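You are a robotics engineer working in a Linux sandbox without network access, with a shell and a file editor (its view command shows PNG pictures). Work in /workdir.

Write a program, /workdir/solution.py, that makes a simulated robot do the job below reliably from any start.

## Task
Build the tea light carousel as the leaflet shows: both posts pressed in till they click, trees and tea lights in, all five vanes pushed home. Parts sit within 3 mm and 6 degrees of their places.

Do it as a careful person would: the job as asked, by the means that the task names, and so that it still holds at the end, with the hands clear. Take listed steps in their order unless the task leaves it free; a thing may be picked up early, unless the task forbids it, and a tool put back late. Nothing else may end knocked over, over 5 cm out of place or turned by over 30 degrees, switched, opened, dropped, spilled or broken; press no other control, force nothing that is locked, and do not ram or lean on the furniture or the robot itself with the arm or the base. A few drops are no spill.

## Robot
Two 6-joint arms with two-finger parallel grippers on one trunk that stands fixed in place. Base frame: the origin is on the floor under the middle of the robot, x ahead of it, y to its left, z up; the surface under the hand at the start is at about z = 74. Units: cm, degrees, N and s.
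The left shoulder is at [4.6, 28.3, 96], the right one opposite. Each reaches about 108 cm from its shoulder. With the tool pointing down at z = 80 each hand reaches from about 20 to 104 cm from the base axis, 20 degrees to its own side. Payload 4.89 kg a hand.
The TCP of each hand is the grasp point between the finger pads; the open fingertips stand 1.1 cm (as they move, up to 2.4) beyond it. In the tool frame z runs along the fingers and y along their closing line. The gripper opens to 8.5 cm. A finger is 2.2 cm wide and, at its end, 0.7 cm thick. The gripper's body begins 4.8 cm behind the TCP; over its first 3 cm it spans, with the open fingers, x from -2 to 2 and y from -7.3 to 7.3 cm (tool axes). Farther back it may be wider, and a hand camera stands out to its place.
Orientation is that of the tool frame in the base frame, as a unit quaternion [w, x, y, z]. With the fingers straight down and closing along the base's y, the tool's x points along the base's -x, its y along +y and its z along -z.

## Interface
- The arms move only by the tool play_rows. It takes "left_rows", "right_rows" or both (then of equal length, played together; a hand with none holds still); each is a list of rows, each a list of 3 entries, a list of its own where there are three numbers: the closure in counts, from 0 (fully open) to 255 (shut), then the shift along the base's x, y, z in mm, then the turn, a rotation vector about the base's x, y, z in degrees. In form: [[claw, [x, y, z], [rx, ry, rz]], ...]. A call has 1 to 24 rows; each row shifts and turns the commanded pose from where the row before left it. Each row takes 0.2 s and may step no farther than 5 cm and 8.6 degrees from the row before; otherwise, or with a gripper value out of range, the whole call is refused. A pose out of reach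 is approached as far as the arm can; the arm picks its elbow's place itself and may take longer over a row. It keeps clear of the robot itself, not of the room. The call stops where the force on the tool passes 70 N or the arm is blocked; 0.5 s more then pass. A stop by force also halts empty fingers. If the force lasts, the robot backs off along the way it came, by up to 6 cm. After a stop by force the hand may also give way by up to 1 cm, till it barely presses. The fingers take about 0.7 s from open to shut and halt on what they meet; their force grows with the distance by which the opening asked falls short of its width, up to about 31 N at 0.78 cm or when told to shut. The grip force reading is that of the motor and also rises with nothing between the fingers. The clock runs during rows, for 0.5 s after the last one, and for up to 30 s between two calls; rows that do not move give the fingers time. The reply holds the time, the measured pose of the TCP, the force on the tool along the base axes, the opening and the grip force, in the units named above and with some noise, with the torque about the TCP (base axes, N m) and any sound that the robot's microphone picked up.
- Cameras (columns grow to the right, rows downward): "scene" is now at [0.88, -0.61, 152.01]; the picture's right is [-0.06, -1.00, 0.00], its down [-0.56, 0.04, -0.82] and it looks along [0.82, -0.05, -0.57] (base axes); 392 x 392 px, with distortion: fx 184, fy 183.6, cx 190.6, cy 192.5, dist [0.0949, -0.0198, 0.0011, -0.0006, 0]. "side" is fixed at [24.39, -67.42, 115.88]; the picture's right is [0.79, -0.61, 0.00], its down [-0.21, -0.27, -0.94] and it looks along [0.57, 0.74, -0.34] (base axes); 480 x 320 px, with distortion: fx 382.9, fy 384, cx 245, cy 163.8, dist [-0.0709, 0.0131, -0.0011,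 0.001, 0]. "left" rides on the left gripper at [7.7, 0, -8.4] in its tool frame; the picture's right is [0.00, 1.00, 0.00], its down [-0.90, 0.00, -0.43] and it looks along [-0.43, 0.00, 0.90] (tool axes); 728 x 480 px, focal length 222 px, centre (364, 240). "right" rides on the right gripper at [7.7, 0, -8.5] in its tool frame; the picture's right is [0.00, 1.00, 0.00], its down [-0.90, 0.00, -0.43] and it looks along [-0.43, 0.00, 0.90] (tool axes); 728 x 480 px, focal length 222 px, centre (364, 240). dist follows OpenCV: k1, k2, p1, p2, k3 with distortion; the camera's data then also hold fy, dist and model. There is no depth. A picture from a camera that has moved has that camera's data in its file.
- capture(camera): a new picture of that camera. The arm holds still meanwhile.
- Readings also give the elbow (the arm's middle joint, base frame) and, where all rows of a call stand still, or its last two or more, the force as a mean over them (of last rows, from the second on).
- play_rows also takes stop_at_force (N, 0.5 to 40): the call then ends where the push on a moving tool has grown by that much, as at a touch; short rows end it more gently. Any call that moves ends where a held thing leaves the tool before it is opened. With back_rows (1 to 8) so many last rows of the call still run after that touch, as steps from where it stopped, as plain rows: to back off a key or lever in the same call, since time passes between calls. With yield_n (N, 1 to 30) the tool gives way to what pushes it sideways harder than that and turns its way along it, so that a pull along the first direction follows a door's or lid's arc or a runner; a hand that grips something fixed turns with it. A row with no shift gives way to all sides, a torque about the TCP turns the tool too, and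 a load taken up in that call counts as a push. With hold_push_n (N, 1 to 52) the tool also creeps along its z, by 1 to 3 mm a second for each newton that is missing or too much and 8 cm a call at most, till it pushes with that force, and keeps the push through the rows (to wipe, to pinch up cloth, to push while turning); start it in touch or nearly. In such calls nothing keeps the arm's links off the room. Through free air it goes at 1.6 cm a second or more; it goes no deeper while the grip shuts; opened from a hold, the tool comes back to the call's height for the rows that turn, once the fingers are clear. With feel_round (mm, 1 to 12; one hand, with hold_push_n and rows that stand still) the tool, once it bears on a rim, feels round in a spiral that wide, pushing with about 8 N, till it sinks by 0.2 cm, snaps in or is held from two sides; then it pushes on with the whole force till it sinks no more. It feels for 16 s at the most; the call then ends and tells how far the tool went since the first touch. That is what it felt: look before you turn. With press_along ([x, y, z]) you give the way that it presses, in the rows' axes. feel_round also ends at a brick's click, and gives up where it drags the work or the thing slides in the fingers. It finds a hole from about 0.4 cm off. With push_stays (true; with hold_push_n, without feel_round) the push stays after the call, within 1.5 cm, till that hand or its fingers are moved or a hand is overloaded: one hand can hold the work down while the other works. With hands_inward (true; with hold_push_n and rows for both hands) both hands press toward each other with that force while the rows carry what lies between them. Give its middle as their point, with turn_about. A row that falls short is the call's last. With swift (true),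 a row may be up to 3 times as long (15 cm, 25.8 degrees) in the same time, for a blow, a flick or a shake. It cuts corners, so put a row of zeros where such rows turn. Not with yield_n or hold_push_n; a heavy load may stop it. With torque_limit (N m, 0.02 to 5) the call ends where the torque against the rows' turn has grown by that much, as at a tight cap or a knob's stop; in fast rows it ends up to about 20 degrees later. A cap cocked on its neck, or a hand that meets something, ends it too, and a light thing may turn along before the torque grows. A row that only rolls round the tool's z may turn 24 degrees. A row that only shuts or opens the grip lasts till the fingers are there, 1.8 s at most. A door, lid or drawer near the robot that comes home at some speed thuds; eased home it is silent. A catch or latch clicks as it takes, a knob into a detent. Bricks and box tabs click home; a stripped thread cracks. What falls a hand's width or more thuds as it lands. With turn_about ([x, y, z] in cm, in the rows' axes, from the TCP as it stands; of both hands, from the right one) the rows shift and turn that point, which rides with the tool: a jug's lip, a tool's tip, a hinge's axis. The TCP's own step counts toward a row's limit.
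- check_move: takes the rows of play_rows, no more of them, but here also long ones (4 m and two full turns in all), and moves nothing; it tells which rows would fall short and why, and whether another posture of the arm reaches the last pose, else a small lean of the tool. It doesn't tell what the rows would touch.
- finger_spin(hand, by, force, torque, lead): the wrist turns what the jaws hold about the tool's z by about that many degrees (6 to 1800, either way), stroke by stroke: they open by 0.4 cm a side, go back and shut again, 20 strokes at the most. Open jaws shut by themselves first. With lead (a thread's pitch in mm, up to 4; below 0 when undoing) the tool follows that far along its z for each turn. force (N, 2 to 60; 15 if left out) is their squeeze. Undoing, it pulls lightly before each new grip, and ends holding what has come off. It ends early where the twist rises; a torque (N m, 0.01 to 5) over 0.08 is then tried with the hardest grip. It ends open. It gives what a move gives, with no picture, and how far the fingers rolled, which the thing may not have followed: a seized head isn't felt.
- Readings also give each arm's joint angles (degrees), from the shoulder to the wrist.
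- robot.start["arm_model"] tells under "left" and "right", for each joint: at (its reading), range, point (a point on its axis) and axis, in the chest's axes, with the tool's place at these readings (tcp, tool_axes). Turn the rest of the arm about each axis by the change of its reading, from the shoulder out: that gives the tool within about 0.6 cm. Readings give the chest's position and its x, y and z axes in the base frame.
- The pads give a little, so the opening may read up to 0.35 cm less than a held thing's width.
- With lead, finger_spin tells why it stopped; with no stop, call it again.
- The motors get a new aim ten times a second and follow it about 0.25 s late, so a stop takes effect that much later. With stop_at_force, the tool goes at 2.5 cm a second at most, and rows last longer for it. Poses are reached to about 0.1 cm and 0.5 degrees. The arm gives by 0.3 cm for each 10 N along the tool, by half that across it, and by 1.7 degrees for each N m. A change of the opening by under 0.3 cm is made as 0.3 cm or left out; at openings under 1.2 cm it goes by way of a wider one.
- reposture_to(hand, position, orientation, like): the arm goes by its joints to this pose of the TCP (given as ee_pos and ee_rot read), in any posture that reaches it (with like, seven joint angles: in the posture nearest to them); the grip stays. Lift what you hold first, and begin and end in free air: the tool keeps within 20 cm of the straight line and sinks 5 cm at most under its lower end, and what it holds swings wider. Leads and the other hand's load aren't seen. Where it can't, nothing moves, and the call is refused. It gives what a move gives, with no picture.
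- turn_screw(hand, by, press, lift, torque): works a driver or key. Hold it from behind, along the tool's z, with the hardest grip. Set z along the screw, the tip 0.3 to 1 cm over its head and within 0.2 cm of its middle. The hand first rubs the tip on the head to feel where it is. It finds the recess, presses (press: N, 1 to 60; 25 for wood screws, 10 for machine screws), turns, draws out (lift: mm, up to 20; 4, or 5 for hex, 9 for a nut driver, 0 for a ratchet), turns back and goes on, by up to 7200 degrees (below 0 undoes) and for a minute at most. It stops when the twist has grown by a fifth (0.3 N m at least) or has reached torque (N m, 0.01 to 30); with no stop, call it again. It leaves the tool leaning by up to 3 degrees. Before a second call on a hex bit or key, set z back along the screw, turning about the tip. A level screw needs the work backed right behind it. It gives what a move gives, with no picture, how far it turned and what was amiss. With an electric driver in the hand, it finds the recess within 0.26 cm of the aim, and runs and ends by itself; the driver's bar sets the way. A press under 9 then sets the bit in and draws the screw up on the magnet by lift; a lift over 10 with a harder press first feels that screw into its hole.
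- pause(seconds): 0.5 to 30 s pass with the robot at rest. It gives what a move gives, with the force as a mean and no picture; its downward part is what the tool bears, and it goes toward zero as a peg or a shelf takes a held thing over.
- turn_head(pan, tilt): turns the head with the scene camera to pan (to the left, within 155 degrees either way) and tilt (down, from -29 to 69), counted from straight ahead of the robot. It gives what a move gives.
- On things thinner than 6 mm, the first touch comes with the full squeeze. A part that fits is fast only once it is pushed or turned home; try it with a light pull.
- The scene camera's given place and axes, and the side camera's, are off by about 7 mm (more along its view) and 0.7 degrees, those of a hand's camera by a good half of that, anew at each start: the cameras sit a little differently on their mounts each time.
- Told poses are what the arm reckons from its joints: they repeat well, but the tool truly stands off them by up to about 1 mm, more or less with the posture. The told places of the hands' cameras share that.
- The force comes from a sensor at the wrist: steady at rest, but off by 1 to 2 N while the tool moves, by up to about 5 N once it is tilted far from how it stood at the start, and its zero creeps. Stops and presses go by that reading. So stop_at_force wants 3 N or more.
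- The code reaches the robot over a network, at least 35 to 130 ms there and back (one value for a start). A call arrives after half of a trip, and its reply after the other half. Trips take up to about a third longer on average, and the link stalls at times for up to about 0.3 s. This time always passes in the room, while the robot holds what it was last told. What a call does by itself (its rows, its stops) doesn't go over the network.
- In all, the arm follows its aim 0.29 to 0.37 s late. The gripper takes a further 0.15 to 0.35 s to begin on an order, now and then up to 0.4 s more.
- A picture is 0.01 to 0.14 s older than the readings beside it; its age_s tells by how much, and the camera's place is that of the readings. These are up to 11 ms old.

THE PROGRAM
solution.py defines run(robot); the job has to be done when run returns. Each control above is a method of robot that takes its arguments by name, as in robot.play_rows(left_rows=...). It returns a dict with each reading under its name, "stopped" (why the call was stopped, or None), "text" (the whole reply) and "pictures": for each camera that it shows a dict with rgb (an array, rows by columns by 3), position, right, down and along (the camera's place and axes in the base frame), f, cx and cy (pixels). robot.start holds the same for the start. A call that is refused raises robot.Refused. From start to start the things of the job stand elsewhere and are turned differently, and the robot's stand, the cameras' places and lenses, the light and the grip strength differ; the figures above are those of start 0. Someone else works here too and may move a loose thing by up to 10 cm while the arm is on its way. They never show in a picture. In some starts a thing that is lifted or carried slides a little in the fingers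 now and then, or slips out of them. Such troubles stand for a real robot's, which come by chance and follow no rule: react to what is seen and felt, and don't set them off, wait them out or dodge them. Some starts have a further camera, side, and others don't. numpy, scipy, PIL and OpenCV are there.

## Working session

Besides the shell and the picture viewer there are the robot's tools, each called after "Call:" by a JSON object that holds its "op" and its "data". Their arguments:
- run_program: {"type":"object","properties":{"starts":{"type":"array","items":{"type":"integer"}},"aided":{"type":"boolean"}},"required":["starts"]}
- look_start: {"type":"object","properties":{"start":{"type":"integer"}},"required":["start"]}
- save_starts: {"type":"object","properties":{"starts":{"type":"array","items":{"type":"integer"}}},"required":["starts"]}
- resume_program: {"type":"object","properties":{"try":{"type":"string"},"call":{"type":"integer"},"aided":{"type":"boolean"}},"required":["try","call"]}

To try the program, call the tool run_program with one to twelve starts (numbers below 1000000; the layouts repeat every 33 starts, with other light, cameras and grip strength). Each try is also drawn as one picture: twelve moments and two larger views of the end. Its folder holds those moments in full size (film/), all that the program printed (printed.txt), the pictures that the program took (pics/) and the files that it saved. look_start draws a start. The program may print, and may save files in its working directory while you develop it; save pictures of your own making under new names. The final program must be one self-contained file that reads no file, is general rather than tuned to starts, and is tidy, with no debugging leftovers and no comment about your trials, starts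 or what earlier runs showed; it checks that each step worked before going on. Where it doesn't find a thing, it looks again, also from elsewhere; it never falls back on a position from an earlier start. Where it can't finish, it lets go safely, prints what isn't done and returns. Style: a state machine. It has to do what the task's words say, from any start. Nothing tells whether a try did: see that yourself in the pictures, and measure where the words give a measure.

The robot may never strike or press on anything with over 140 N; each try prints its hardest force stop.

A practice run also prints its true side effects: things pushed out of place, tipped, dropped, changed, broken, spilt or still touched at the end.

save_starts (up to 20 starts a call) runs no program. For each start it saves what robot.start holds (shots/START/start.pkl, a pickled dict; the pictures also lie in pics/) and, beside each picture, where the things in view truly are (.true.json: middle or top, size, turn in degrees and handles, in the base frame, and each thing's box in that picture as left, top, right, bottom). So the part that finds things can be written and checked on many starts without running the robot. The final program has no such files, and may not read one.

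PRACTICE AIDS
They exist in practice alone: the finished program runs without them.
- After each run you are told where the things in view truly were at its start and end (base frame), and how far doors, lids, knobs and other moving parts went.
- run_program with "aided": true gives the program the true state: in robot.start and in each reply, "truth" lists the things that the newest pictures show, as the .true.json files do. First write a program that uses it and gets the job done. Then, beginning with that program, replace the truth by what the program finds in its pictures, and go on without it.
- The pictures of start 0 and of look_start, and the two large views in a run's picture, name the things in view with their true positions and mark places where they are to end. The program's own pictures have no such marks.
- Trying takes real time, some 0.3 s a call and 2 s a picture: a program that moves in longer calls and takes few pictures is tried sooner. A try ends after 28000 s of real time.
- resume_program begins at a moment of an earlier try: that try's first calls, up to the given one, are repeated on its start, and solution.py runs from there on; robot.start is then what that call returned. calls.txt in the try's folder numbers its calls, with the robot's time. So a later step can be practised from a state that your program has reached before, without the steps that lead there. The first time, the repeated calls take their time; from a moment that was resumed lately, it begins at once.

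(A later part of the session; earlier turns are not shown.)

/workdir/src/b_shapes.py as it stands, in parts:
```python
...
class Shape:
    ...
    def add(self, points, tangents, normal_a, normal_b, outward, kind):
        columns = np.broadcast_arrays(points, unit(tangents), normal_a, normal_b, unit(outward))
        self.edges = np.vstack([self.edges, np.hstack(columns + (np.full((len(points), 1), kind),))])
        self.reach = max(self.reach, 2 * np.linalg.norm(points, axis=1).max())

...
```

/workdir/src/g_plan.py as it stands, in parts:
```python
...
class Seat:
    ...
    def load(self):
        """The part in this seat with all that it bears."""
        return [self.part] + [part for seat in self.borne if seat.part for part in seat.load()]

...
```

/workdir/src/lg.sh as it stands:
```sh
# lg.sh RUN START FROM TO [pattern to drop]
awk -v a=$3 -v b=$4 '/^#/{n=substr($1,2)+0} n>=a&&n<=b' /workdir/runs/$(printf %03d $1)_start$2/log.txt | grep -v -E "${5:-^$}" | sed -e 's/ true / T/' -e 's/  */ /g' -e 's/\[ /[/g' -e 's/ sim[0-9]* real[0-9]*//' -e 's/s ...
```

```bash
cd /workdir/src && bash lg.sh 36 22 299 400 '^$' 190 | head -90
```

```text
#299 CHOOSE  plan right bridge [63.28 15.12 75.22] -> [83.93 0.09 87.79] cost 0.9 pitch 30
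#300 AIM  f110 best base+2 v[302, 304] s0.83 [83.95 -0.1 76.45] t0.1 y0 d[0. -0.17 0.15] r0.0 T[83.9 0. 76.4] t0 y-90.0
#304 FIND  f111 settle bridge v[306, 308] s0.86 [63.27 15.04 75.31] t18.0 y100 d[-0.01 -0.09 0.08] r0.2 T[63.2 15.1 75.4] t18 y-80.0
#308 PICK  f112 fit bridge v[310] s0.84 [63.26 15.02 75.31] t18.1 y100 d[-0.01 -0.02 0. ] r0.2 T[63.2 15.1 75.4] t18 y-80.0
 f113 fit bridge v[306, 308, 310] s0.85 [63.27 15.04 75.3 ] t18.2 y100 d[-0. -0. -0.] r0.2 T[63.2 15.1 75.4] t18 y-80.0
 f114 fit bridge v[314] s0.80 [63.3 15.07 77.81] t18.3 y100 d[-0.01 0.11 0.02] r0.3 T[63.2 15.1 77.9] t19 y-81.0
#314 TRANSPORT #315 ALIGN  f115 fit bridge v[317] s0.72 [84.02 -0.13 90.66] t0.6 y90 d[0.01 0. 0.01] r0.2 T[84. -0.1 90.7] t1 y-90.0
 f116 best base+2 v[317] s0.78 [83.95 -0.11 76.44] t0.1 y0 d[0.01 -0.01 -0. ] r0.0 T[83.9 0. 76.4] t0 y-90.0
 target [83.93 -0.75 91.91] way [-0. 0. 1.]
#317 INSERT  #318 r 5 [83.99, -0.74, 92.18] [-0.48, 0.48, -0.72] w 2.6 
 #319 r 14 [83.97, -0.71, 90.62] [-1.0, 0.9, 0.6] w 2.6 STOP13
#319 RELEASE #322 CHECK  f117 best base+3 v[324, 326] s0.76 [84. -0.15 76.39] t0.1 y-0 d[0.05 -0.04 -0.05] r0.1 T[83.9 0. 76.4] t0 y-90.0
 f118 settle bridge v[324, 326] s0.79 [84.02 -0.17 88.37] t0.2 y90 d[0.02 -0.04 -0.02] r0.2 T[83.9 -0.1 88.4] t0 y-90.0
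#326 CHOOSE  plan left spindle [90.43 26.04 82.24] -> [84. -0.15 78.7 ] cost 0.1 pitch 55
#327 AIM  f119 best base+3 v[329, 331] s0.79 [83.98 0.04 76.31] t0.1 y0 d[-0.02 0.19 -0.08] r0.1 T[83.9 0. 76.4] t0 y-90.0
#331 FIND  f120 settle spindle v[333, 335] s0.72 [90.41 26.05 83.52] t0.1 y-20 d[-0.02 0. 1.28] r12.3 T[90.4 26. 82.4] t0 y-90.0
#335 PICK  f121 fit spindle v[337] s0.73 [90.22 26.1 83.5 ] t0.7 y-20 d[-0.19 0.06 -0.03] r0.9 T[90.4 26. 82.4] t0 y-90.0
 f122 fit spindle v[333, 335, 337] s0.71 [90.41 26.06 83.49] t0.1 y-20 d[0. 0.02 -0.03] r0.0 T[90.4 26. 82.4] t0 y-90.0
 f123 fit spindle v[341] s0.79 [90.2 26.12 85.93] t1.2 y-20 d[-0.15 0.01 -0.03] r1.0 T[90.4 26. 84.9] t0 y-90.0
#341 TRANSPORT #342 ALIGN  f124 fit spindle v[346] s0.80 [83.93 0.16 97.42] t0.4 y-36 d[-0.05 0.05 -0.05] r0.6 T[84.2 -0.1 96.4] t1 y-106.0
 f125 best base+3 v[346] s0.74 [83.99 0.01 76.32] t0.1 y0 d[0.01 -0.03 0. ] r0.1 T[83.9 0. 76.4] t0 y-90.0
 target [83.02 0.45 102.31] way [0. -0. 1.]
#346 INSERT  #347 l 5 [82.93, 0.48, 103.37] [-4.61, -0.03, 20.75] w 1.0 
 #347 OFF 0.81 0.4 3 from [-18. 51. -31. 56. -5. 3.] want [83.02 0.45 102.56] [-18. 50. -32. 56. -5. 3.] m14.7 got [82.93 0.48 103.37] [-18. 51. -32. 57. -5. 3.] [18.2, 39.6, 0.0, 82.0, 178.
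 #348 l 3 [83.06, 0.45, 102.32] [-3.76, 0.28, 17.3] w 1.0 
 #349 l 3 [83.03, 0.49, 102.32] [-3.11, -0.35, 13.87] w 1.0 
 #350 l 24 [82.99, 0.37, 102.12] [-4.3, -0.7, 0.0] w 0.96 STOP5
 #351 l 5 [83.12, 0.35, 103.38] [-3.94, -0.29, -0.66] w 0.96 
 #352 l 3 [83.03, 0.54, 103.32] [-4.07, -0.33, -0.56] w 0.96 
 !!! MISS spindle
#352 ALIGN  f126 fit spindle v[354] s0.79 [83.86 0.16 97.43] t0.6 y-36 d[-0.11 0.05 0.14] r0.5 T[84.2 -0.1 97.7] t2 y-101.0
 f127 best base+3 v[354] s0.76 [83.98 -0.01 76.31] t0.0 y0 d[-0. -0.05 -0. ] r0.1 T[83.9 0. 76.4] t0 y-90.0
 target [83.03 0.42 102.16] way [-0. -0. 1.]
#354 INSERT  #355 l 5 [83.1, 0.37, 102.44] [-4.09, -0.9, -0.13] w 0.96 
 #356 l 24 [83.07, 0.38, 102.04] [-3.9, -0.6, 0.8] w 0.96 STOP6
 #357 l 5 [83.08, 0.39, 103.11] [-3.77, -0.51, -0.89] w 0.96 
 !!! MISS spindle
#357 ALIGN  f128 fit spindle v[359] s0.82 [83.85 0.08 97.37] t0.3 y-36 d[-0.08 0.03 0.05] r0.5 T[84.2 -0.2 97.6] t2 y-101.0
 f129 best base+3 v[359] s0.76 [84.01 0.01 76.31] t0.0 y0 d[0.03 -0.04 -0. ] r0.1 T[83.9 0. 76.4] t0 y-90.0
 target [83.1 0.42 102.1 ] way [-0. 0. 1.]
#359 INSERT  #360 l 5 [83.01, 0.5, 102.34] [-4.56, -0.55, -0.17] w 0.96 
 #361 l 24 [82.97, 0.5, 102.05] [-4.0, -0.7, 0.6] w 0.96 STOP6
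 #362 l 5 [82.97, 0.51, 103.03] [-4.28, -0.84, -0.87] w 0.96 
 !!! MISS spindle
#362 ALIGN  f130 fit spindle v[364] s0.81 [83.92 0.08 97.21] t0.2 y-36 d[-0.02 0. 0.01] r0.1 T[84.4 -0.2 97.4] t3 y-101.0
 f131 best base+3 v[364] s0.76 [83.98 0.02 76.31] t0.0 y0 d[-0. -0.02 -0. ] r0.1 T[83.9 0. 76.4] t0 y-90.0
 target [83.06 0.44 102.09] way [-0. 0. 1.]
#364 INSERT  #365 l 5 [83.04, 0.5, 102.34] [-4.01, -0.57, 0.07] w 0.96 
 #366 l 24 [83.04, 0.51, 102.03] [-3.8, -0.7, 1.2] w 0.96 STOP6
 #367 l 5 [83.12, 0.49, 103.05] [-4.15, -0.32, -1.0] w 0.96 
 !!! MISS spindle
#367 ALIGN  f132 fit spindle v[369] s0.81 [83.94 0.12 97.23] t0.3 y-36 d[-0.03 0.01 -0. ] r0.3 T[84.4 -0.2 97.4] t3 y-101.0
 f133 best base+3 v[369] s0.76 [83.97 0.01 76.31] t0.1 y0 d[-0. -0.03 -0. ] r0.1 T[83.9 0. 76.4] t0 y-90.0
 target [83.07 0.44 102.09] way [-0. 0. 1.]
#369 INSERT  #370 l 5 [83.01, 0.35, 102.35] [-4.17, -1.13, -0.21] w 0.96 
 #371 l 24 [82.97, 0.36, 102.02] [-3.9, -0.7, 0.3] w 0.96 STOP6
 #372 l 5 [82.98, 0.34, 103.08] [-3.96, -0.74, -1.01] w 0.96 
 !!! MISS spindle
#372 ALIGN  f134 fit spindle v[374] s0.81 [83.95 0.12 97.29] t0.2 y-36 d[0.01 -0.01 0. ] r0.1 T[84.4 -0.2 97.5] t3 y-101.0
 f135 best base+3 v[374] s0.76 [84.01 -0.01 76.31] t0.0 y0 d[0.03 -0.05 0. ] r0.1 T[83.9 0. 76.4] t0 y-90.0
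 target [83.1 0.42 102.09] way [-0. 0. 1.]
#374 INSERT  #375 l 5 [83.32, 0.32, 102.37] [-4.09, -0.82, -0.11] w 0.96 
 #376 l 24 [83.25, 0.33, 102.03] [-4.2, -0.7, 0.5] w 0.96 STOP6
 #377 l 5 [83.28, 0.33, 103.07] [-3.84, -0.64, -0.8] w 0.96 
 !!! MISS spindle
#377 ALIGN  f136 fit spindle v[379] s0.80 [83.91 0.09 97.31] t0.2 y-36 d[-0.03 0.01 -0. ] r0.3 T[84.4 -0.2 97.5] t3 y-101.0
 f137 best base+3 v[379] s0.76 [83.99 -0.01 76.31] t0.0 y0 d[0.02 -0.05 -0. ] r0.1 T[83.9 0. 76.4] t0 y-90.0
 target [83.09 0.41 102.09] way [-0. 0. 1.]
#379 INSERT  #380 l 5 [82.94, 0.49, 102.33] [-3.91, -0.83, -0.04] w 0.96 
 #381 l 24 [82.91, 0.52, 102.0] [-3.8, -1.2, 0.5] w 0.96 STOP6
 #382 l 5 [82.91, 0.49, 103.06] [-3.87, -0.8, -0.9] w 0.96 
 !!! MISS spindle
#382 ALIGN  f138 fit spindle v[384] s0.80 [83.93 0.03 97.27] t0.3 y-36 d[-0.01 0.01 0. ] r0.1 T[84.4 -0.3 97.4] t3 y-101.0
 f139 best base+3 v[384] s0.76 [84.02 -0.01 76.31] t0.0 y0 d[0.04 -0.05 0. ] r0.0 T[83.9 0. 76.4] t0 y-90.0
 target [83.12 0.42 102.09] way [-0. 0. 1.]
#384 INSERT  #385 l 5 [83.24, 0.65, 102.33] [-4.11, -0.48, -0.33] w 0.96 
 #386 l 24 [83.2, 0.64, 102.0] [-3.9, -0.9, 0.5] w 0.96 STOP6
 #387 l 5 [83.18, 0.66, 103.08] [-3.44, -0.75, -1.25] w 0.96 
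 !!! MISS spindle
#387 ALIGN  f140 fit spindle v[389] s0.80 [83.96 0.1 97.31] t0.4 y-36 d[-0.04 0.02 -0. ] r0.3 T[84.5 -0.2 97.5] t3 y-101.0
 f141 best base+3 v[389] s0.76 [84. -0.02 76.31] t0.1 y0 d[0.02 -0.06 0. ] r0.0 T[83.9 0. 76.4] t0 y-90.0
 target [83.11 0.41 102.08] way [-0. 0. 1.]
#389 INSERT  #390 l 5 [83.03, 0.24, 102.32] [-3.8, -0.95, -0.75] w 0.96 
 #391 l 24 [83.01, 0.23, 102.01] [-4.4, -0.9, -0.1] w 0.96 STOP6
 #392 l 5 [83.01, 0.23, 103.06] [-3.92, -0.57, -1.33] w 0.96 
 !!! SETBACK in INSERT 1
#392 RECOVER #392 FINISH  #393 l 24 [83.0, 0.22, 102.02] [-3.9, -0.8, 0.7] w 0.96 STOP6
 #395 l 2 [82.99, 0.22, 102.02] [-3.99, -0.94, -0.03] w 2.08 heard: thud
```

```bash
cd /workdir/src && bash lg.sh 36 0 0 9999 | grep -E '!!!|plan' | cut -c1-110 | head -70 | awk '/MISS/{printf "miss "; next}{print}'; head -c 1500 ../runs/036_start0/printed.txt
```

```text
#64 CHOOSE  plan left turntable [73.81 26.14 76.4 ] -> [83.92 0.08 77.85] cost 0.3 pitch 30
#92 CHOOSE  plan left tree [77.83 34.05 77.34] -> [84.23 -2.9 78. ] cost 1.1 pitch 30
miss #124 CHOOSE  plan left tree [81.97 17.15 77.1 ] -> [83.72 2.88 77.91] cost 1.1 pitch 30
#150 CHOOSE  plan right light [75.22 -38.15 75.6 ] -> [77.1 -0.13 76.9 ] cost 1.1 pitch 30
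#178 CHOOSE  plan right light [68.44 -18.9 75.97] -> [90.73 0.11 76.79] cost 1.1 pitch 30
#204 CHOOSE  plan left post [90.42 19.37 81.5 ] -> [83.82 7.31 75.57] cost 0.0 pitch 45
#238 CHOOSE  plan left post [90.2 33.2 81.88] -> [84.14 -7.17 75.8 ] cost 0.0 pitch 45
#269 CHOOSE  plan left bridge [64.9 -6.61 75.38] -> [83.81 0.05 87.88] cost 0.8 pitch 30
miss miss miss miss miss #320 CHOOSE  plan left spindle [90.15 26.35 83.46] -> [84. -0.08 78.76] cost 0.1 pitch 55
#349 CHOOSE  plan right hub [79.59 -14.38 75.81] -> [83.92 0.05 92.23] cost 0.5 pitch 30
#377 CHOOSE  plan right vane [78.69 -24.37 75.78] -> [83.76 -1.21 93.31] cost 0.9 pitch 6
#424 CHOOSE  plan right vane [89.67 -31.35 75.81] -> [84.36 -1. 93.31] cost 0.9 pitch 6
#472 CHOOSE  plan right vane [78.7 -31.37 75.78] -> [84.2 -0.98 93.39] cost 0.9 pitch 6
miss miss miss #541 CHOOSE  plan right vane [89.68 -24.36 75.77] -> [84.35 -0.69 93.46] cost 0.9 pitch 6
miss #593 CHOOSE  plan right vane [89.68 -17.37 75.78] -> [84.45 -0.69 93.36] cost 1.0 pitch 6
#636 CHOOSE  plan right vane [88.89 -1.59 93.05] -> [85.07 -0.15 93.32] cost 1.0 pitch 6
 !!! SETBACK in PUSH_HOME 1
#713 CHOOSE  plan right vane [84.04 -4.97 93.2 ] -> [84.13 -0.88 93.3 ] cost 0.1 pitch 6
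#735 CHOOSE  plan right vane [79.67 -3.36 93.1 ] -> [82.64 -0.55 93.3 ] cost 0.7 pitch 6
#757 CHOOSE  plan right vane [80.15 -3.59 93.32] -> [82.91 -0.56 93.35] cost 0.7 pitch 6
#778 CHOOSE  plan right vane [89.01 1.56 93.15] -> [85.01 0.69 93.3 ] cost 2.1 pitch 24
#798 CHOOSE  plan right vane [80.13 -3.8 93.04] -> [82.76 -0.67 93.28] cost 0.6 pitch 6
#819 CHOOSE  plan right vane [88.94 1.52 93.1 ] -> [84.93 0.7 93.28] cost 2.1 pitch 24
#840 CHOOSE  plan right vane [80.07 -3.76 93.05] -> [82.74 -0.66 93.27] cost 0.7 pitch 6
#861 CHOOSE  plan right vane [89.25 1.54 92.67] -> [85.29 0.66 93.21] cost 3.0 pitch 24
#883 CHOOSE  plan right vane [80.18 -3.68 93.15] -> [82.95 -0.68 93.3 ] cost 0.5 pitch 6
#903 CHOOSE  plan right vane [89.1 1.44 92.94] -> [85.1 0.63 93.27] cost 2.3 pitch 24
#924 CHOOSE  plan right vane [89.06 1.48 92.86] -> [85.07 0.61 93.22] cost 2.4 pitch 24
#944 CHOOSE  plan right vane [88.96 1.39 93.07] -> [84.97 0.48 93.26] cost 2.0 pitch 24
 !!! SETBACK in AIM 1
#997 CHOOSE  plan right vane [77.26 5.28 77.1 ] -> [84.49 -0.97 93.42] cost 8.5 pitch 12
#1044 CHOOSE  plan right vane [84.25 -5.22 92.87] -> [83.82 -1.17 93.26] cost 0.2 pitch 6
#1066 CHOOSE  plan right vane [80.17 -3.71 93.2 ] -> [82.88 -0.64 93.35] cost 0.6 pitch 6
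#1087 CHOOSE  plan right vane [80.22 -3.69 93.09] -> [82.87 -0.57 93.32] cost 0.6 pitch 6
#1108 CHOOSE  plan right vane [80.15 -3.65 93.04] -> [82.84 -0.57 93.29] cost 0.6 pitch 6
#1129 CHOOSE  plan right vane [80.18 -3.8 93.05] -> [82.79 -0.65 93.3 ] cost 0.6 pitch 6
#1149 CHOOSE  plan right vane [80.29 -3.92 92.91] -> [82.85 -0.73 93.26] cost 0.5 pitch 6
#1171 CHOOSE  plan right vane [80.25 -4. 92.74] -> [82.83 -0.85 93.23] cost 0.4 pitch 6
#1193 CHOOSE  plan right vane [80.27 -3.74 92.9 ] -> [82.9 -0.61 93.28] cost 0.5 pitch 6
#1214 CHOOSE  plan right vane [80.35 -4.01 92.73] -> [82.89 -0.83 93.24] cost 0.4 pitch 6
#1236 CHOOSE  plan right vane [80.1 -3.9 92.89] -> [82.77 -0.82 93.28] cost 0.5 pitch 6
#1257 CHOOSE  plan right vane [80.12 -3.77 92.84] -> [82.8 -0.7 93.26] cost 0.5 pitch 6
#1278 CHOOSE  plan right vane [80.29 -3.78 92.97] -> [82.92 -0.66 93.29] cost 0.5 pitch 6
#1298 CHOOSE  plan right vane [80.14 -3.73 92.88] -> [82.78 -0.63 93.26] cost 0.6 pitch 6
#1319 CHOOSE  plan right vane [80.15 -3.95 92.82] -> [82.77 -0.83 93.25] cost 0.5 pitch 6
#1341 CHOOSE  plan right vane [80.19 -3.92 92.89] -> [82.81 -0.79 93.28] cost 0.5 pitch 6
#1364 CHOOSE  plan right vane [80.3 -3.86 92.85] -> [82.91 -0.73 93.27] cost 0.4 pitch 6
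#1385 CHOOSE  plan right vane [80.26 -3.73 92.96] -> [82.89 -0.6 93.28] cost 0.5 pitch 6
#1407 CHOOSE  plan right vane [80.36 -3.96 92.82] -> [82.87 -0.75 93.25] cost 0.5 pitch 6
#1429 CHOOSE  plan right vane [80.1 -3.87 92.84] -> [82.78 -0.79 93.25] cost 0.5 pitch 6
#1452 CHOOSE  plan right vane [80.23 -3.83 92.91] -> [82.84 -0.7 93.29] cost 0.5 pitch 6
#1473 CHOOSE  plan right vane [80.1 -3.87 92.83] -> [82.76 -0.78 93.26] cost 0.5 pitch 6
#1494 CHOOSE  plan right vane [80.3 -3.77 92.85] -> [82.89 -0.62 93.27] cost 0.4 pitch 6
#1514 CHOOSE  plan right vane [80.14 -3.91 92.84] -> [82.83 -0.85 93.26] cost 0.4 pitch 6
#1535 CHOOSE  plan right vane [80.28 -4.02 92.7 ] -> [82.91 -0.92 93.22] cost 0.3 pitch 6
#1556 CHOOSE  plan right vane [80.44 -4.09 92.79] -> [83. -0.93 93.23] cost 0.3 pitch 6
#1576 CHOOSE  plan right vane [80.15 -3.94 92.83] -> [82.82 -0.86 93.25] cost 0.4 pitch 6
#1599 CHOOSE  plan right vane [80.36 -4.02 92.78] -> [82.97 -0.89 93.24] cost 0.3 pitch 6
#1621 CHOOSE  plan right vane [80.33 -3.99 92.76] -> [82.96 -0.88 93.24] cost 0.4 pitch 6
#1642 CHOOSE  plan right vane [80.43 -4.04 92.83] -> [82.99 -0.87 93.26] cost 0.3 pitch 6
miss tree; miss bridge; miss bridge; miss bridge; miss bridge; miss bridge; miss vane; miss vane; miss vane; miss vane; PUSH_HOME: the vane was not felt
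AIM: the hub is not where it was
AIM: the hub is not where it was
miss vane; too long
calls 2191 sim 4330 real 7013
```

```bash
cd /workdir/src && bash lg.sh 36 0 269 320 'base\+' 150 | head -60; bash lg.sh 36 0 92 124 'base|turntable' 150
```

```text
#269 CHOOSE  plan left bridge [64.9 -6.61 75.38] -> [83.81 0.05 87.88] cost 0.8 pitch 30
#269 AIM #273 FIND  f116 settle bridge v[275, 277] s0.76 [64.84 -6.65 75.55] t4.2 y74 d[-0.07 -0.04 0.17] r5.6 T[64.9 -6.7 75.4] t0 y-107.0
#277 PICK  f117 fit bridge v[279] s0.78 [64.93 -6.66 75.3 ] t3.7 y74 d[0.09 -0.01 -0.26] r1.5 T[64.9 -6.7 75.4] t0 y-107.0
 f118 fit bridge v[275, 277, 279] s0.71 [64.93 -6.64 75.44] t2.3 y74 d[0.09 0.01 -0.12] r2.0 T[64.9 -6.7 75.4] t0 y-107.0
 f119 fit bridge v[283] s0.76 [64.93 -6.78 77.79] t2.2 y75 d[0. -0.07 -0.06] r1.2 T[64.9 -6.8 77.9] t1 y-106.0
#283 TRANSPORT #284 ALIGN  f120 fit bridge v[286] s0.71 [83.92 -0.14 90.7 ] t0.6 y90 d[0.01 -0.03 -0.03] r0.1 T[83.9 -0.1 90.8] t1 y-91.0
 target [83.8 0.7 92.06] way [-0. 0.01 1. ]
#286 INSERT  #287 l 5 [83.78, 0.63, 92.26] [-0.77, 1.52, 0.29] w 2.6 
 #288 l 14 [83.78, 0.74, 91.25] [-0.7, 2.0, 2.1] w 2.6 STOP10
 #289 l 7 [83.77, 0.67, 93.01] [-0.33, 1.6, 0.53] w 2.6 
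 !!! MISS bridge
#289 ALIGN  f122 fit bridge v[291] s0.72 [83.82 -0.12 90.68] t3.6 y90 d[0.01 -0.01 -0.01] r3.3 T[83.8 0. 90.8] t4 y-91.0
 target [83.88 0.81 92.1 ] way [-0. 0.01 1. ]
#291 INSERT  #292 l 5 [83.9, 0.72, 92.29] [-0.73, 1.6, -0.06] w 2.6 
 #293 l 14 [83.89, 0.66, 91.34] [-0.3, 0.9, 0.1] w 2.6 STOP8
 #294 l 7 [83.89, 0.72, 93.14] [-0.29, 1.6, -0.31] w 2.6 
 !!! MISS bridge
#294 ALIGN  f124 fit bridge v[296] s0.72 [83.92 0.16 90.76] t0.8 y91 d[0. -0. 0.01] r0.9 T[83.9 0.2 90.9] t1 y-90.0
 target [83.86 0.87 92.09] way [-0. 0.01 1. ]
#296 INSERT  #297 l 5 [83.92, 0.97, 92.37] [0.37, 1.13, 0.85] w 2.6 
 #298 l 14 [83.83, 0.98, 91.82] [-0.5, 1.3, 1.7] w 2.6 STOP7
 #299 l 6 [83.87, 0.99, 93.1] [0.05, 1.56, 0.25] w 2.6 
 !!! MISS bridge
#299 ALIGN  f126 fit bridge v[301] s0.71 [83.89 0.19 90.73] t0.4 y91 d[-0. 0. 0.] r0.7 T[83.9 0.3 90.9] t0 y-90.0
 target [83.88 0.91 92.08] way [-0. 0.01 1. ]
#301 INSERT  #302 l 5 [83.96, 0.93, 92.37] [-0.99, 1.97, 0.41] w 2.6 
 #303 l 14 [83.97, 0.89, 91.82] [-0.4, 2.1, 2.2] w 2.6 STOP7
 #304 l 6 [83.92, 0.91, 93.04] [-0.51, 1.8, 0.27] w 2.6 
 !!! MISS bridge
#304 ALIGN  f128 fit bridge v[306] s0.70 [83.99 0.19 90.69] t0.3 y91 d[0. -0. 0.] r0.8 T[83.9 0.3 90.8] t0 y-90.0
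 target [83.91 0.93 92.06] way [-0. 0.01 1. ]
#306 INSERT  #307 l 5 [83.83, 0.94, 92.35] [-0.8, 1.3, 0.46] w 2.6 
 #308 l 14 [83.81, 0.92, 91.8] [-0.3, 1.4, 1.6] w 2.6 STOP6
 #309 l 6 [83.82, 0.9, 93.07] [-0.74, 2.32, 0.08] w 2.6 
 !!! MISS bridge
#309 ALIGN  f130 fit bridge v[311] s0.71 [83.95 0.14 90.71] t0.3 y91 d[-0. 0.01 0.01] r0.5 T[83.9 0.2 90.9] t0 y-90.0
 target [83.86 0.9 92.04] way [-0. 0.01 1. ]
#311 INSERT  #312 l 5 [83.82, 0.72, 92.35] [-0.67, 1.94, 0.5] w 2.6 
 #313 l 14 [83.88, 0.74, 90.6] [-0.8, 1.9, 2.0] w 2.6 STOP14
#313 RELEASE #316 CHECK  f133 settle bridge v[318, 320] s0.70 [84. 0.08 88.4 ] t1.5 y91 d[0. 0.09 -0.05] r1.6 T[83.9 0. 88.4] t0 y-90.0
#320 CHOOSE  plan left spindle [90.15 26.35 83.46] -> [84. -0.08 78.76] cost 0.1 pitch 55
#320 AIM 
#92 CHOOSE  plan left tree [77.83 34.05 77.34] -> [84.23 -2.9 78. ] cost 1.1 pitch 30
#92 AIM #96 FIND  f55 settle tree v[98, 100] s0.74 [77.95 33.97 77.53] t1.6 y-102 d[0.12 -0.08 0.2 ] r13.1 T[78. 34. 77.5] t0 y178.0
#100 PICK  f56 fit tree v[102] s0.85 [77.96 34.03 77.49] t1.6 y-102 d[0.01 0.05 -0.04] r0.4 T[78. 34. 77.5] t0 y178.0
 f57 fit tree v[98, 100, 102] s0.76 [77.96 34. 77.5 ] t1.3 y-102 d[0.01 0.03 -0.04] r0.2 T[78. 34. 77.5] t0 y178.0
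 f58 fit tree v[106] s0.79 [77.98 34.01 79.99] t1.8 y-102 d[0.03 -0.01 -0.01] r0.3 T[78. 34. 80.] t1 y178.0
#106 TRANSPORT #108 ALIGN  f59 fit tree v[110] s0.83 [84.19 -2.97 82.25] t0.8 y-133 d[0.02 -0.03 -0.01] r0.2 T[84.1 -2.9 82.3] t1 y147.0
 target [83.78 -2.41 82.21] way [-0.01 0. 1. ]
#110 INSERT  #111 l 5 [83.77, -2.43, 82.46] [-0.87, 1.38, 0.78] w 2.16 
 #112 l 11 [83.8, -2.51, 81.93] [-1.5, 2.0, 0.0] w 2.16 STOP7
 #113 l 6 [83.77, -2.39, 83.21] [-0.87, 2.42, 0.21] w 2.16 
 !!! MISS tree
#113 ALIGN  f61 fit tree v[115] s0.82 [84.09 -2.93 82.25] t0.9 y-134 d[0.01 -0.01 -0.01] r0.1 T[84. -2.8 82.3] t1 y146.0
 target [83.73 -2.34 82.22] way [-0.01 0. 1. ]
#115 INSERT  #116 l 5 [83.79, -2.41, 82.49] [-1.1, 1.69, 0.72] w 2.16 
 #117 l 11 [83.77, -2.52, 81.38] [-0.7, 1.1, 1.5] w 2.16 STOP11
#117 RELEASE #120 CHECK  f65 settle tree v[122, 124] s0.76 [84.06 -2.91 80.48] t1.2 y-95 d[0.01 -0.01 -0.02] r8.2 T[84. -2.9 80.5] t0 y146.0
#124 CHOOSE  plan left tree [81.97 17.15 77.1 ] -> [83.72 2.88 77.91] cost 1.1 pitch 30
#124 AIM 
```

```bash
cd /workdir/src && bash lg.sh 36 0 593 757 'base\+|^ #[0-9]+ r [0-9]+ .* w 3' 150 | cut -c1-140 | head -120
```

```text
#593 CHOOSE  plan right vane [89.68 -17.37 75.78] -> [84.45 -0.69 93.36] cost 1.0 pitch 6
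#593 AIM  f212 best hub+4 v[595, 598] s0.74 [83.83 0.37 93.27] t3.8 y86 d[0.01 0.06 -0.04] r0.4 T[83.9 0.3 93.4] t3 y-58.0
 f213 best hub v[595, 598] s0.60 [83.81 0.36 93.29] t3.0 y86 d[-0.02 -0.01 0.02] r0.9 T[83.9 0.3 93.4] t3 y-58.0
#598 FIND  f214 settle vane v[600, 602] s0.89 [89.65 -17.39 75.64] t0.9 y0 d[-0.03 -0.02 -0.14] r1.2 T[89.7 -17.5 75.7] t0 y0.0
#602 PICK  f215 fit vane v[604] s0.88 [89.65 -17.4 75.7 ] t0.8 y0 d[-0. -0.01 0.06] r0.3 T[89.7 -17.5 75.7] t0 y0.0
 f216 fit vane v[600, 602, 604] s0.88 [89.65 -17.4 75.65] t0.8 y0 d[0. -0.01 0.01] r0.1 T[89.7 -17.5 75.7] t0 y0.0
 f217 fit vane v[608] s0.83 [89.55 -17.27 78.15] t0.9 y0 d[-0.08 -0. 0.02] r0.2 T[89.6 -17.4 78.2] t0 y0.0
#608 TRANSPORT #609 ALIGN  f218 fit vane v[611] s0.81 [87.83 -6.1 93.58] t28.7 y-58 d[-0.01 -0. 0.01] r0.5 T[87.9 -6.2 93.7] t28 y-58.0
 f219 best hub v[611] s0.60 [83.78 0.37 93.28] t3.0 y86 d[-0.03 0.01 -0. ] r0.0 T[83.9 0.3 93.4] t3 y-58.0
 target [87.44 -7.16 95.24] way [0.53 -0.85 0.05]
#611 INSERT  #612 r 5 [87.53, -7.37, 95.4] [-0.19, -0.46, -0.3] w 3.61 
 #613 r 3 [87.43, -7.29, 95.41] [-0.2, -0.44, -0.11] w 3.61 
 #614 r 3 [87.34, -7.15, 95.41] [0.04, -0.36, -0.16] w 3.61 
 #615 r 3 [87.24, -7.07, 95.41] [0.14, -0.42, -0.14] w 3.61 
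 #616 r 3 [87.15, -6.94, 95.41] [0.05, -0.63, 0.09] w 3.61 
 #617 r 3 [87.06, -6.76, 95.31] [0.11, -0.61, 0.14] w 3.61 
 #618 r 3 [86.98, -6.65, 95.33] [-0.01, -0.74, -0.11] w 3.61 
 #619 r 3 [86.98, -6.58, 95.32] [0.09, -0.85, -0.44] w 3.61 heard: thud
 #620 r 3 [86.89, -6.44, 95.3] [-0.25, -0.72, -0.48] w 3.61 
 #621 r 3 [86.8, -6.35, 95.3] [-0.09, -0.75, -0.52] w 3.61 
 #622 r 3 [86.69, -6.17, 95.32] [-0.16, -0.78, -0.4] w 3.61 
 #623 r 3 [86.61, -6.07, 95.31] [0.09, -0.77, -0.1] w 3.61 
 #624 r 3 [86.53, -5.97, 95.29] [0.45, -1.63, -0.2] w 3.61 
#624 TURN_HUB  #625 r 20 [90.26, -2.89, 94.78] [0.27, -0.64, -0.4] w 3.61 
 #626 r 3 [90.14, -2.87, 94.8] [0.44, -0.54, -0.6] w 3.61 
 #627 r 3 [90.06, -2.77, 94.82] [0.97, -1.09, -0.81] w 3.61 
 #628 r 3 [89.92, -2.79, 94.88] [2.4, -0.91, -0.65] w 3.61 
 #629 r 1 [90.02, -2.78, 94.8] [0.8, -0.5, 0.8] w 3.61 
#629 RELEASE #632 CHECK  f221 best hub+5 v[634, 636] s0.62 [83.88 0.25 93.37] t1.4 y125 d[0.08 0.04 0.01] r1.9 T[83.9 0.2 93.4] t2 y-19.0
 f222 best hub v[634, 636] s0.49 [83.87 0.27 93.35] t2.1 y125 d[-0.01 0.02 -0.02] r0.7 T[83.9 0.2 93.4] t2 y-19.0
 f223 settle vane v[634, 636] s0.81 [88.94 -1.47 93.16] t28.0 y-18 d[0.04 0.11 0.1 ] r3.4 T[89. -1.5 93.2] t29 y-18.0
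#636 CHOOSE  plan right vane [88.89 -1.59 93.05] -> [85.07 -0.15 93.32] cost 1.0 pitch 6
#636 PUSH_HOME  #637 r 2 [88.28, -10.15, 95.93] [1.45, -0.8, -2.05] w 0.0 
 #638 r 15 [71.85, -3.14, 94.18] [0.06, 0.06, 0.19] w 0.0 
 #639 r 6 [73.15, -2.76, 94.15] [-0.34, 0.02, -0.4] w 0.0 
 #640 r 3 [73.26, -2.68, 94.14] [-0.01, -0.18, -0.19] w 0.0 
 #641 r 3 [73.45, -2.67, 94.15] [-0.13, -0.35, -0.04] w 0.0 
 #642 r 3 [73.55, -2.56, 94.14] [-0.31, -0.22, -0.03] w 0.0 
 #643 r 3 [73.71, -2.59, 94.08] [-0.85, -0.02, -0.12] w 0.0 
 #644 r 3 [73.82, -2.48, 94.08] [-0.49, 0.04, -0.06] w 0.0 
 #645 r 3 [74.0, -2.48, 94.06] [-0.32, 0.09, -0.28] w 0.0 
 #646 r 3 [74.11, -2.49, 94.09] [-0.3, 0.1, -0.23] w 0.0 
 #647 r 3 [74.28, -2.43, 94.09] [-0.55, 0.12, -0.31] w 0.0 
 #648 r 3 [74.39, -2.35, 94.02] [-0.28, -0.01, 0.1] w 0.0 
 #649 r 3 [74.56, -2.35, 94.05] [-0.14, -0.06, -0.03] w 0.0 
 #650 r 3 [74.7, -2.26, 94.08] [-0.44, -0.14, 0.13] w 0.0 
 #651 r 3 [74.79, -2.25, 93.96] [-0.37, 0.06, 0.01] w 0.0 
 #652 r 3 [75.0, -2.17, 93.97] [-0.42, 0.27, -0.24] w 0.0 
 #653 r 3 [75.11, -2.17, 93.98] [-0.36, 0.06, -0.23] w 0.0 
 #654 r 3 [75.21, -2.19, 93.98] [-0.4, 0.29, -0.23] w 0.0 
 #655 r 3 [75.4, -2.13, 94.0] [-0.28, 0.24, -0.07] w 0.0 
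 #656 r 3 [75.51, -2.01, 93.98] [-0.13, 0.11, -0.16] w 0.0 
 #657 r 3 [75.67, -2.02, 93.94] [-0.29, 0.04, -0.07] w 0.0 
 #658 r 3 [75.78, -2.02, 93.96] [-0.41, 0.04, 0.0] w 0.0 
 #659 r 3 [75.95, -1.94, 93.93] [-0.24, -0.09, -0.1] w 0.0 
 #660 r 3 [76.07, -1.84, 93.92] [-0.15, 0.05, -0.13] w 0.0 
 #661 r 4 [75.52, -2.08, 93.94] [0.0, 0.2, -0.1] w 0.0 
 #662 r 14 [71.75, -3.14, 98.11] [-0.11, -0.04, -0.33] w 0.0 
 !!! SETBACK in PUSH_HOME 1
#662 RECOVER #662 INSPECT  f225 best turntable+2 v[665, 667] s0.79 [83.83 0.09 78.55] t0.6 y-91 d[0.02 -0.03 0.04] r1.8 T[83.9 0. 78.6] t0 y
 f226 settle tree v[665, 667] s0.86 [83.85 2.98 80.52] t0.6 y-87 d[-0.01 -0.02 -0. ] r3.8 T[83.9 2.9 80.5] t0 y-11.0
 f227 settle tree v[665, 667] s0.84 [83.75 -2.77 80.55] t0.2 y-86 d[-0.01 0.03 0. ] r5.1 T[83.9 -2.9 80.5] t0 y143.0
 f228 settle light v[665, 667] s0.75 [76.79 0.21 77.93] t1.6 y13 d[-0.04 -0.01 0.05] r13.4 T[76.9 0. 77.7] t0 y102.0
 f229 fit light v[665, 667] s0.72 [76.96 0.1 77.89] t0.4 y-0 d[0.05 -0.04 0. ] r0.0 T[76.9 0. 77.7] t0 y102.0
 f230 settle light v[665, 667] s0.82 [90.84 0.07 77.74] t4.2 y-8 d[0.09 -0.1 -0.19] r8.8 T[90.7 0. 77.7] t0 y-80.0
 f231 fit light v[665, 667] s0.80 [90.72 0.01 77.94] t0.4 y-0 d[0.01 -0.08 0. ] r0.0 T[90.7 0. 77.7] t0 y-80.0
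 f233 best hub+5 v[669, 671] s0.56 [83.89 0.3 93.35] t1.7 y125 d[0.01 0.02 0.03] r0.4 T[83.9 0.2 93.4] t2 y-19.0
 f234 best hub v[669, 671] s0.48 [83.87 0.29 93.33] t2.1 y125 d[-0.01 -0.02 -0.02] r0.6 T[83.9 0.2 93.4] t2 y-19.0
 f235 settle vane v[669, 671] s0.83 [80.74 5.01 92.99] t31.3 y123 d[-0.11 0.29 -0.06] r1.4 T[80.8 4.9 93.1] t32 y123.0
 f237 best hub+5 v[673, 675] s0.51 [83.86 0.28 93.34] t2.2 y125 d[0. 0.01 0. ] r1.1 T[83.9 0.2 93.4] t2 y-19.0
 f238 best hub v[673, 675] s0.47 [83.88 0.29 93.31] t1.8 y125 d[0.02 0.02 -0.04] r0.5 T[83.9 0.2 93.4] t2 y-19.0
 f239 settle vane v[673, 675] s0.80 [80.74 5. 93.02] t31.5 y123 d[-0.14 0.26 -0.12] r1.8 T[80.8 4.9 93.1] t32 y123.0
 f241 best hub+5 v[677, 679] s0.53 [83.89 0.37 93.33] t2.0 y125 d[0.01 0.1 0.03] r1.0 T[83.9 0.2 93.4] t2 y-19.0
 f242 best hub v[677, 679] s0.45 [83.85 0.27 93.3 ] t1.4 y125 d[-0.04 -0.1 -0.03] r0.8 T[83.9 0.2 93.4] t2 y-19.0
 f243 settle vane v[677, 679] s0.84 [80.72 5. 93.01] t31.1 y123 d[-0.16 0.18 -0.07] r1.5 T[80.8 4.9 93.1] t32 y123.0
 f244 settle vane v[669, 671] s0.25 [78.57 -0.97 92.27] t58.8 y-160 d[-0.15 0.13 -1.01] r38.6 T[80.8 4.9 93.1] t32 y123.0
 f246 best hub+5 v[682, 684] s0.52 [83.86 0.33 93.3 ] t1.7 y125 d[0. -0.09 -0.02] r0.5 T[83.9 0.2 93.4] t2 y-19.0
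 f247 best hub v[682, 684] s0.48 [83.84 0.35 93.36] t4.1 y125 d[-0.02 0.02 0.06] r3.0 T[83.9 0.2 93.4] t2 y-19.0
 f248 settle vane v[682, 684] s0.32 [80.5 -1.35 92.62] t56.8 y-169 d[1.81 -0.22 -0.72] r23.7 T[83.7 -5.3 93.3] t28 y-93.0
 f250 best hub+5 v[686, 688] s0.53 [83.88 0.31 93.33] t1.7 y125 d[0. 0.01 -0.05] r2.9 T[83.9 0.2 93.4] t2 y-19.0
 f251 best hub v[686, 688] s0.37 [83.88 0.37 93.68] t1.7 y125 d[-0. 0.06 0.36] r1.2 T[83.9 0.2 93.4] t2 y-19.0
 f252 settle vane v[686, 688] s0.32 [79.12 -0.79 94.05] t11.2 y178 d[0.39 0.38 0.78] r44.8 T[80.8 4.9 93.1] t32 y123.0
 f253 settle vane v[669, 671] s0.74 [83.67 -5.16 93.27] t28.8 y-92 d[-0.03 -0.11 0.02] r1.4 T[83.7 -5.3 93.3] t28 y-93.0
 f254 settle vane v[669, 671] s0.79 [88.97 -1.43 93.07] t27.6 y-18 d[0.05 0.1 0.01] r2.7 T[89. -1.5 93.2] t29 y-18.0
 f255 settle vane v[669, 671] s0.85 [87.27 4.62 92.9 ] t30.1 y51 d[0.09 0.09 -0.06] r0.7 T[87.3 4.5 93. ] t31 y51.0
#688 SURVEY #713 IDENTIFY  f257 settle vane v[711, 698, 713, 700] s0.67 [77.22 5.24 77.14] t2.2 y126 d[-0.23 -0.1 0.37] r6.3 T[77.2 5.1 77. 
#713 CHOOSE  plan right vane [84.04 -4.97 93.2 ] -> [84.13 -0.88 93.3 ] cost 0.1 pitch 6
#714 AIM  f259 best hub+4 v[716, 718] s0.59 [83.85 0.25 93.31] t1.7 y125 d[-0.02 -0.05 0.01] r0.4 T[83.9 0.2 93.4] t2 y-19.0
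 f260 best hub v[716, 718] s0.59 [83.85 0.3 93.32] t1.9 y125 d[0. 0.05 0.01] r0.3 T[83.9 0.2 93.4] t2 y-19.0
#718 PICK  f261 fit vane v[720] s0.79 [83.65 -5.12 93.21] t28.2 y-93 d[-0.05 -0.06 -0.01] r0.6 T[83.7 -5.3 93.3] t28 y-93.0
 f262 fit vane v[720] s0.79 [83.65 -5.12 93.21] t28.2 y-93 d[-0.05 -0.06 -0.01] r0.6 T[83.7 -5.3 93.3] t28 y-93.0
#722 TURN_HUB  #723 r 24 [89.53, -3.96, 94.93] [0.5, -0.7, -1.2] w 3.61 
 #724 r 14 [90.82, 0.29, 94.93] [0.61, -0.78, -1.23] w 3.61 
 #725 r 3 [90.75, 0.28, 94.93] [0.74, -0.7, -1.17] w 3.61 
 #726 r 3 [90.54, 0.21, 94.96] [1.55, -0.51, -1.16] w 3.61 
 #727 r 3 [90.47, 0.22, 94.98] [2.86, -0.28, -1.13] w 3.61 
 #728 r 1 [90.63, 0.25, 95.02] [0.8, 0.0, -1.1] w 3.61 
#728 RELEASE #731 CHECK  f264 best hub+4 v[733, 735] s0.67 [83.56 0.34 93.26] t6.2 y-136 d[-0.2 0.16 -0.04] r6.2 T[83.6 0.2 93.4] t6 y80.0
 f265 best hub v[733, 735] s0.67 [83.55 0.34 93.29] t5.6 y-136 d[-0.01 -0.01 0.03] r0.8 T[83.6 0.2 93.4] t6 y80.0
 f266 settle vane v[733, 735] s0.76 [88.87 1.08 93.43] t24.8 y8 d[0. 0.05 0.03] r1.3 T[88.9 1. 93.5] t25 y8.0
#735 CHOOSE  plan right vane [79.67 -3.36 93.1 ] -> [82.64 -0.55 93.3 ] cost 0.7 pitch 6
#735 AIM  f268 best hub+4 v[737, 739] s0.54 [83.38 0.21 93.33] t5.5 y-136 d[-0.18 -0.11 0.02] r1.4 T[83.6 0.2 93.4] t6 y80.0
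 f269 best hub v[737, 739] s0.52 [83.53 0.32 93.35] t5.4 y-136 d[0.14 0.11 0.01] r1.7 T[83.6 0.2 93.4] t6 y80.0
#739 PICK  f270 fit vane v[743] s0.85 [79.44 -3.5 92.99] t35.6 y-137 d[-0.2 -0.12 -0.2 ] r2.0 T[79.5 -3.7 93.1] t36 y-137.0
 f271 fit vane v[743] s0.85 [79.44 -3.5 92.99] t35.6 y-137 d[-0.2 -0.12 -0.2 ] r2.0 T[79.5 -3.7 93.1] t36 y-137.0
#745 TURN_HUB  #746 r 9 [78.66, -4.52, 94.87] [-1.13, 0.66, 1.2] w 3.61 
 #747 r 3 [78.73, -4.42, 94.89] [-1.31, 0.41, 1.38] w 3.61 
 #748 r 3 [78.84, -4.33, 94.89] [-1.18, 0.05, 1.49] w 3.61 
 #749 r 3 [78.93, -4.22, 94.88] [-2.16, -0.55, 2.71] w 3.61 
 #750 r 1 [78.81, -4.31, 94.87] [-0.7, 0.1, 1.6] w 3.61 
#750 RELEASE #753 CHECK  f273 best hub+4 v[755, 757] s0.66 [83.79 0.39 93.29] t5.9 y-132 d[0.01 0.18 -0.08] r6.2 T[83.8 0.2 93.4] t5 y84.0
 f274 best hub v[755, 757] s0.61 [83.75 0.39 93.29] t5.3 y-131 d[-0.04 0.01 0. ] r0.6 T[83.8 0.2 93.4] t5 y84.0
 f275 settle vane v[755, 757] s0.77 [80.18 -3.58 93.37] t34.0 y-132 d[0.03 0. 0.05] r1.7 T[80.3 -3.7 93.5] t34 y-132.0
#757 CHOOSE  plan right vane [80.15 -3.59 93.32] -> [82.91 -0.56 93.35] cost 0.7 pitch 6
#757 AIM  f277 best hub+4 v[759, 761] s0.68 [83.79 0.4 93.29] t5.5 y-132 d[-0.01 0.03 0.02] r0.4 T[83.8 0.2 93.4] t5 y84.0
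 f278 best hub v[759, 761] s0.59 [83.76 0.4 93.31] t4.9 y-132 d[-0.03 -0. 0.02] r0.8 T[83.8 0.2 93.4] t5 y84.0
```

```bash
cd /workdir/src && cat > t_rad.py <<'E'
import pickle,sys,numpy as np
D=pickle.load(open('/workdir/runs/%03d_start%s/dbg.pkl'%(int(sys.argv[1]),sys.argv[2]),'rb'))
hi=int(sys.argv[3]) if len(sys.argv)>3 else 9999
seen=set();names={}
for f in D['fits']:
    n=max(v[0] for v in f['views'])
    if n in seen or n>hi or f['state'] in('FIND','PICK','IDENTIFY'): continue
    T=f['truth']; hub=[t for t in T if t['name'].endswith('hub')]
    if not hub or hub[0]['centre'][2]<90: continue
    seen.add(n); h=np.array(hub[0]['centre']); row={}
    for t in T:
        if 'vane' in t['name'] and t['centre'][2]>90:
            d=np.array(t['centre'])-h
            row[round(np.degrees(np.arctan2(d[1],d[0]))-hub[0]['yaw']+360+0)%360]=(np.linalg.norm(d),d[2])
    print(n,f['state'][:5],'t%s'%hub[0]['tilt'],' '.join('%d:%.2f/%.1f'%(k,*row[k]) for k in sorted(row)))
E
python3 t_rad.py 36 0 690; head -c 600 ../runs/036_start0/calls.txt; tail -n 2 ../runs/036_start23/calls.txt | cut -c1-300
```

```text
368 ALIGN t0 
377 CHECK t0 
381 AIM t0 
394 ALIGN t0 72:7.70/-0.1
424 CHECK t5 72:5.41/-0.5
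428 AIM t5 72:5.41/-0.5
443 ALIGN t5 72:5.41/-0.5 145:7.61/-0.3
472 CHECK t5 70:5.40/-0.6 146:5.32/-0.3
477 AIM t5 70:5.40/-0.6 146:5.32/-0.3
490 ALIGN t5 70:5.40/-0.6 145:5.39/-0.3 219:7.63/0.2
499 ALIGN t5 70:5.37/-0.7 145:5.32/-0.3 217:7.95/0.3
507 ALIGN t5 70:5.37/-0.7 146:5.33/-0.3 217:7.72/0.3
514 ALIGN t6 70:5.37/-0.7 145:5.32/-0.3 217:7.73/0.4
541 CHECK t5 70:5.45/-0.5 142:5.38/-0.7 216:5.27/-0.2
545 AIM t5 70:5.45/-0.5 142:5.38/-0.7 216:5.27/-0.2
559 ALIGN t5 70:5.45/-0.5 142:5.38/-0.7 216:5.27/-0.2 290:7.62/0.5
567 ALIGN t5 70:5.42/-0.4 143:5.36/-0.7 215:5.43/-0.3 287:7.73/0.6
593 CHECK t3 70:5.42/-0.3 143:5.36/-0.6 215:5.44/-0.4 288:5.39/0.0
598 AIM t3 70:5.42/-0.3 143:5.36/-0.6 215:5.44/-0.4 288:5.39/0.0
611 ALIGN t3 0:7.64/0.3 70:5.42/-0.3 143:5.36/-0.6 215:5.44/-0.4 288:5.39/0.0
636 CHECK t2 1:5.38/-0.2 71:5.50/-0.4 142:5.64/-0.3 287:5.50/-0.1
667 INSPE t2 1:5.38/-0.2 71:5.50/-0.4 142:5.64/-0.3 287:5.50/-0.1
671 INSPE t2 1:5.38/-0.2 71:5.50/-0.4 142:5.64/-0.3 287:5.50/-0.1
675 INSPE t2 1:5.38/-0.2 71:5.50/-0.4 142:5.64/-0.3 287:5.50/-0.1
679 INSPE t2 1:5.38/-0.2 71:5.50/-0.4 142:5.64/-0.3 287:5.50/-0.1
684 INSPE t2 1:5.38/-0.2 71:5.50/-0.4 142:5.64/-0.3 287:5.50/-0.1
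688 INSPE t2 1:5.38/-0.2 71:5.50/-0.4 142:5.64/-0.3 287:5.50/-0.1
1 2.6 s play_rows
2 5.1 s play_rows
3 7.2 s play_rows
4 7.3 s capture
5 9.5 s play_rows
6 11.7 s play_rows
7 11.8 s capture
8 14.2 s play_rows
9 14.3 s capture
10 16.5 s play_rows
11 16.6 s capture
12 18.6 s play_rows
13 18.7 s capture
14 20.9 s play_rows
15 21.1 s capture
16 23.2 s play_rows
17 23.3 s capture
18 25.5 s play_rows
19 25.6 s capture
20 30.1 s play_rows
21 32.8 s play_rows
22 33.0 s capture
23 35.1 s play_rows
24 35.2 s capture
25 37.4 s play_rows
26 37.5 s capture
27 39.7 s play_rows
28 39.8 s capture
29 42.0 s play_rows
30 42.1 s capture
31 44.3 s play_rows
32 44.4 s capture
33795 1611.5 s capture
796 1621.1 s play_rows
```

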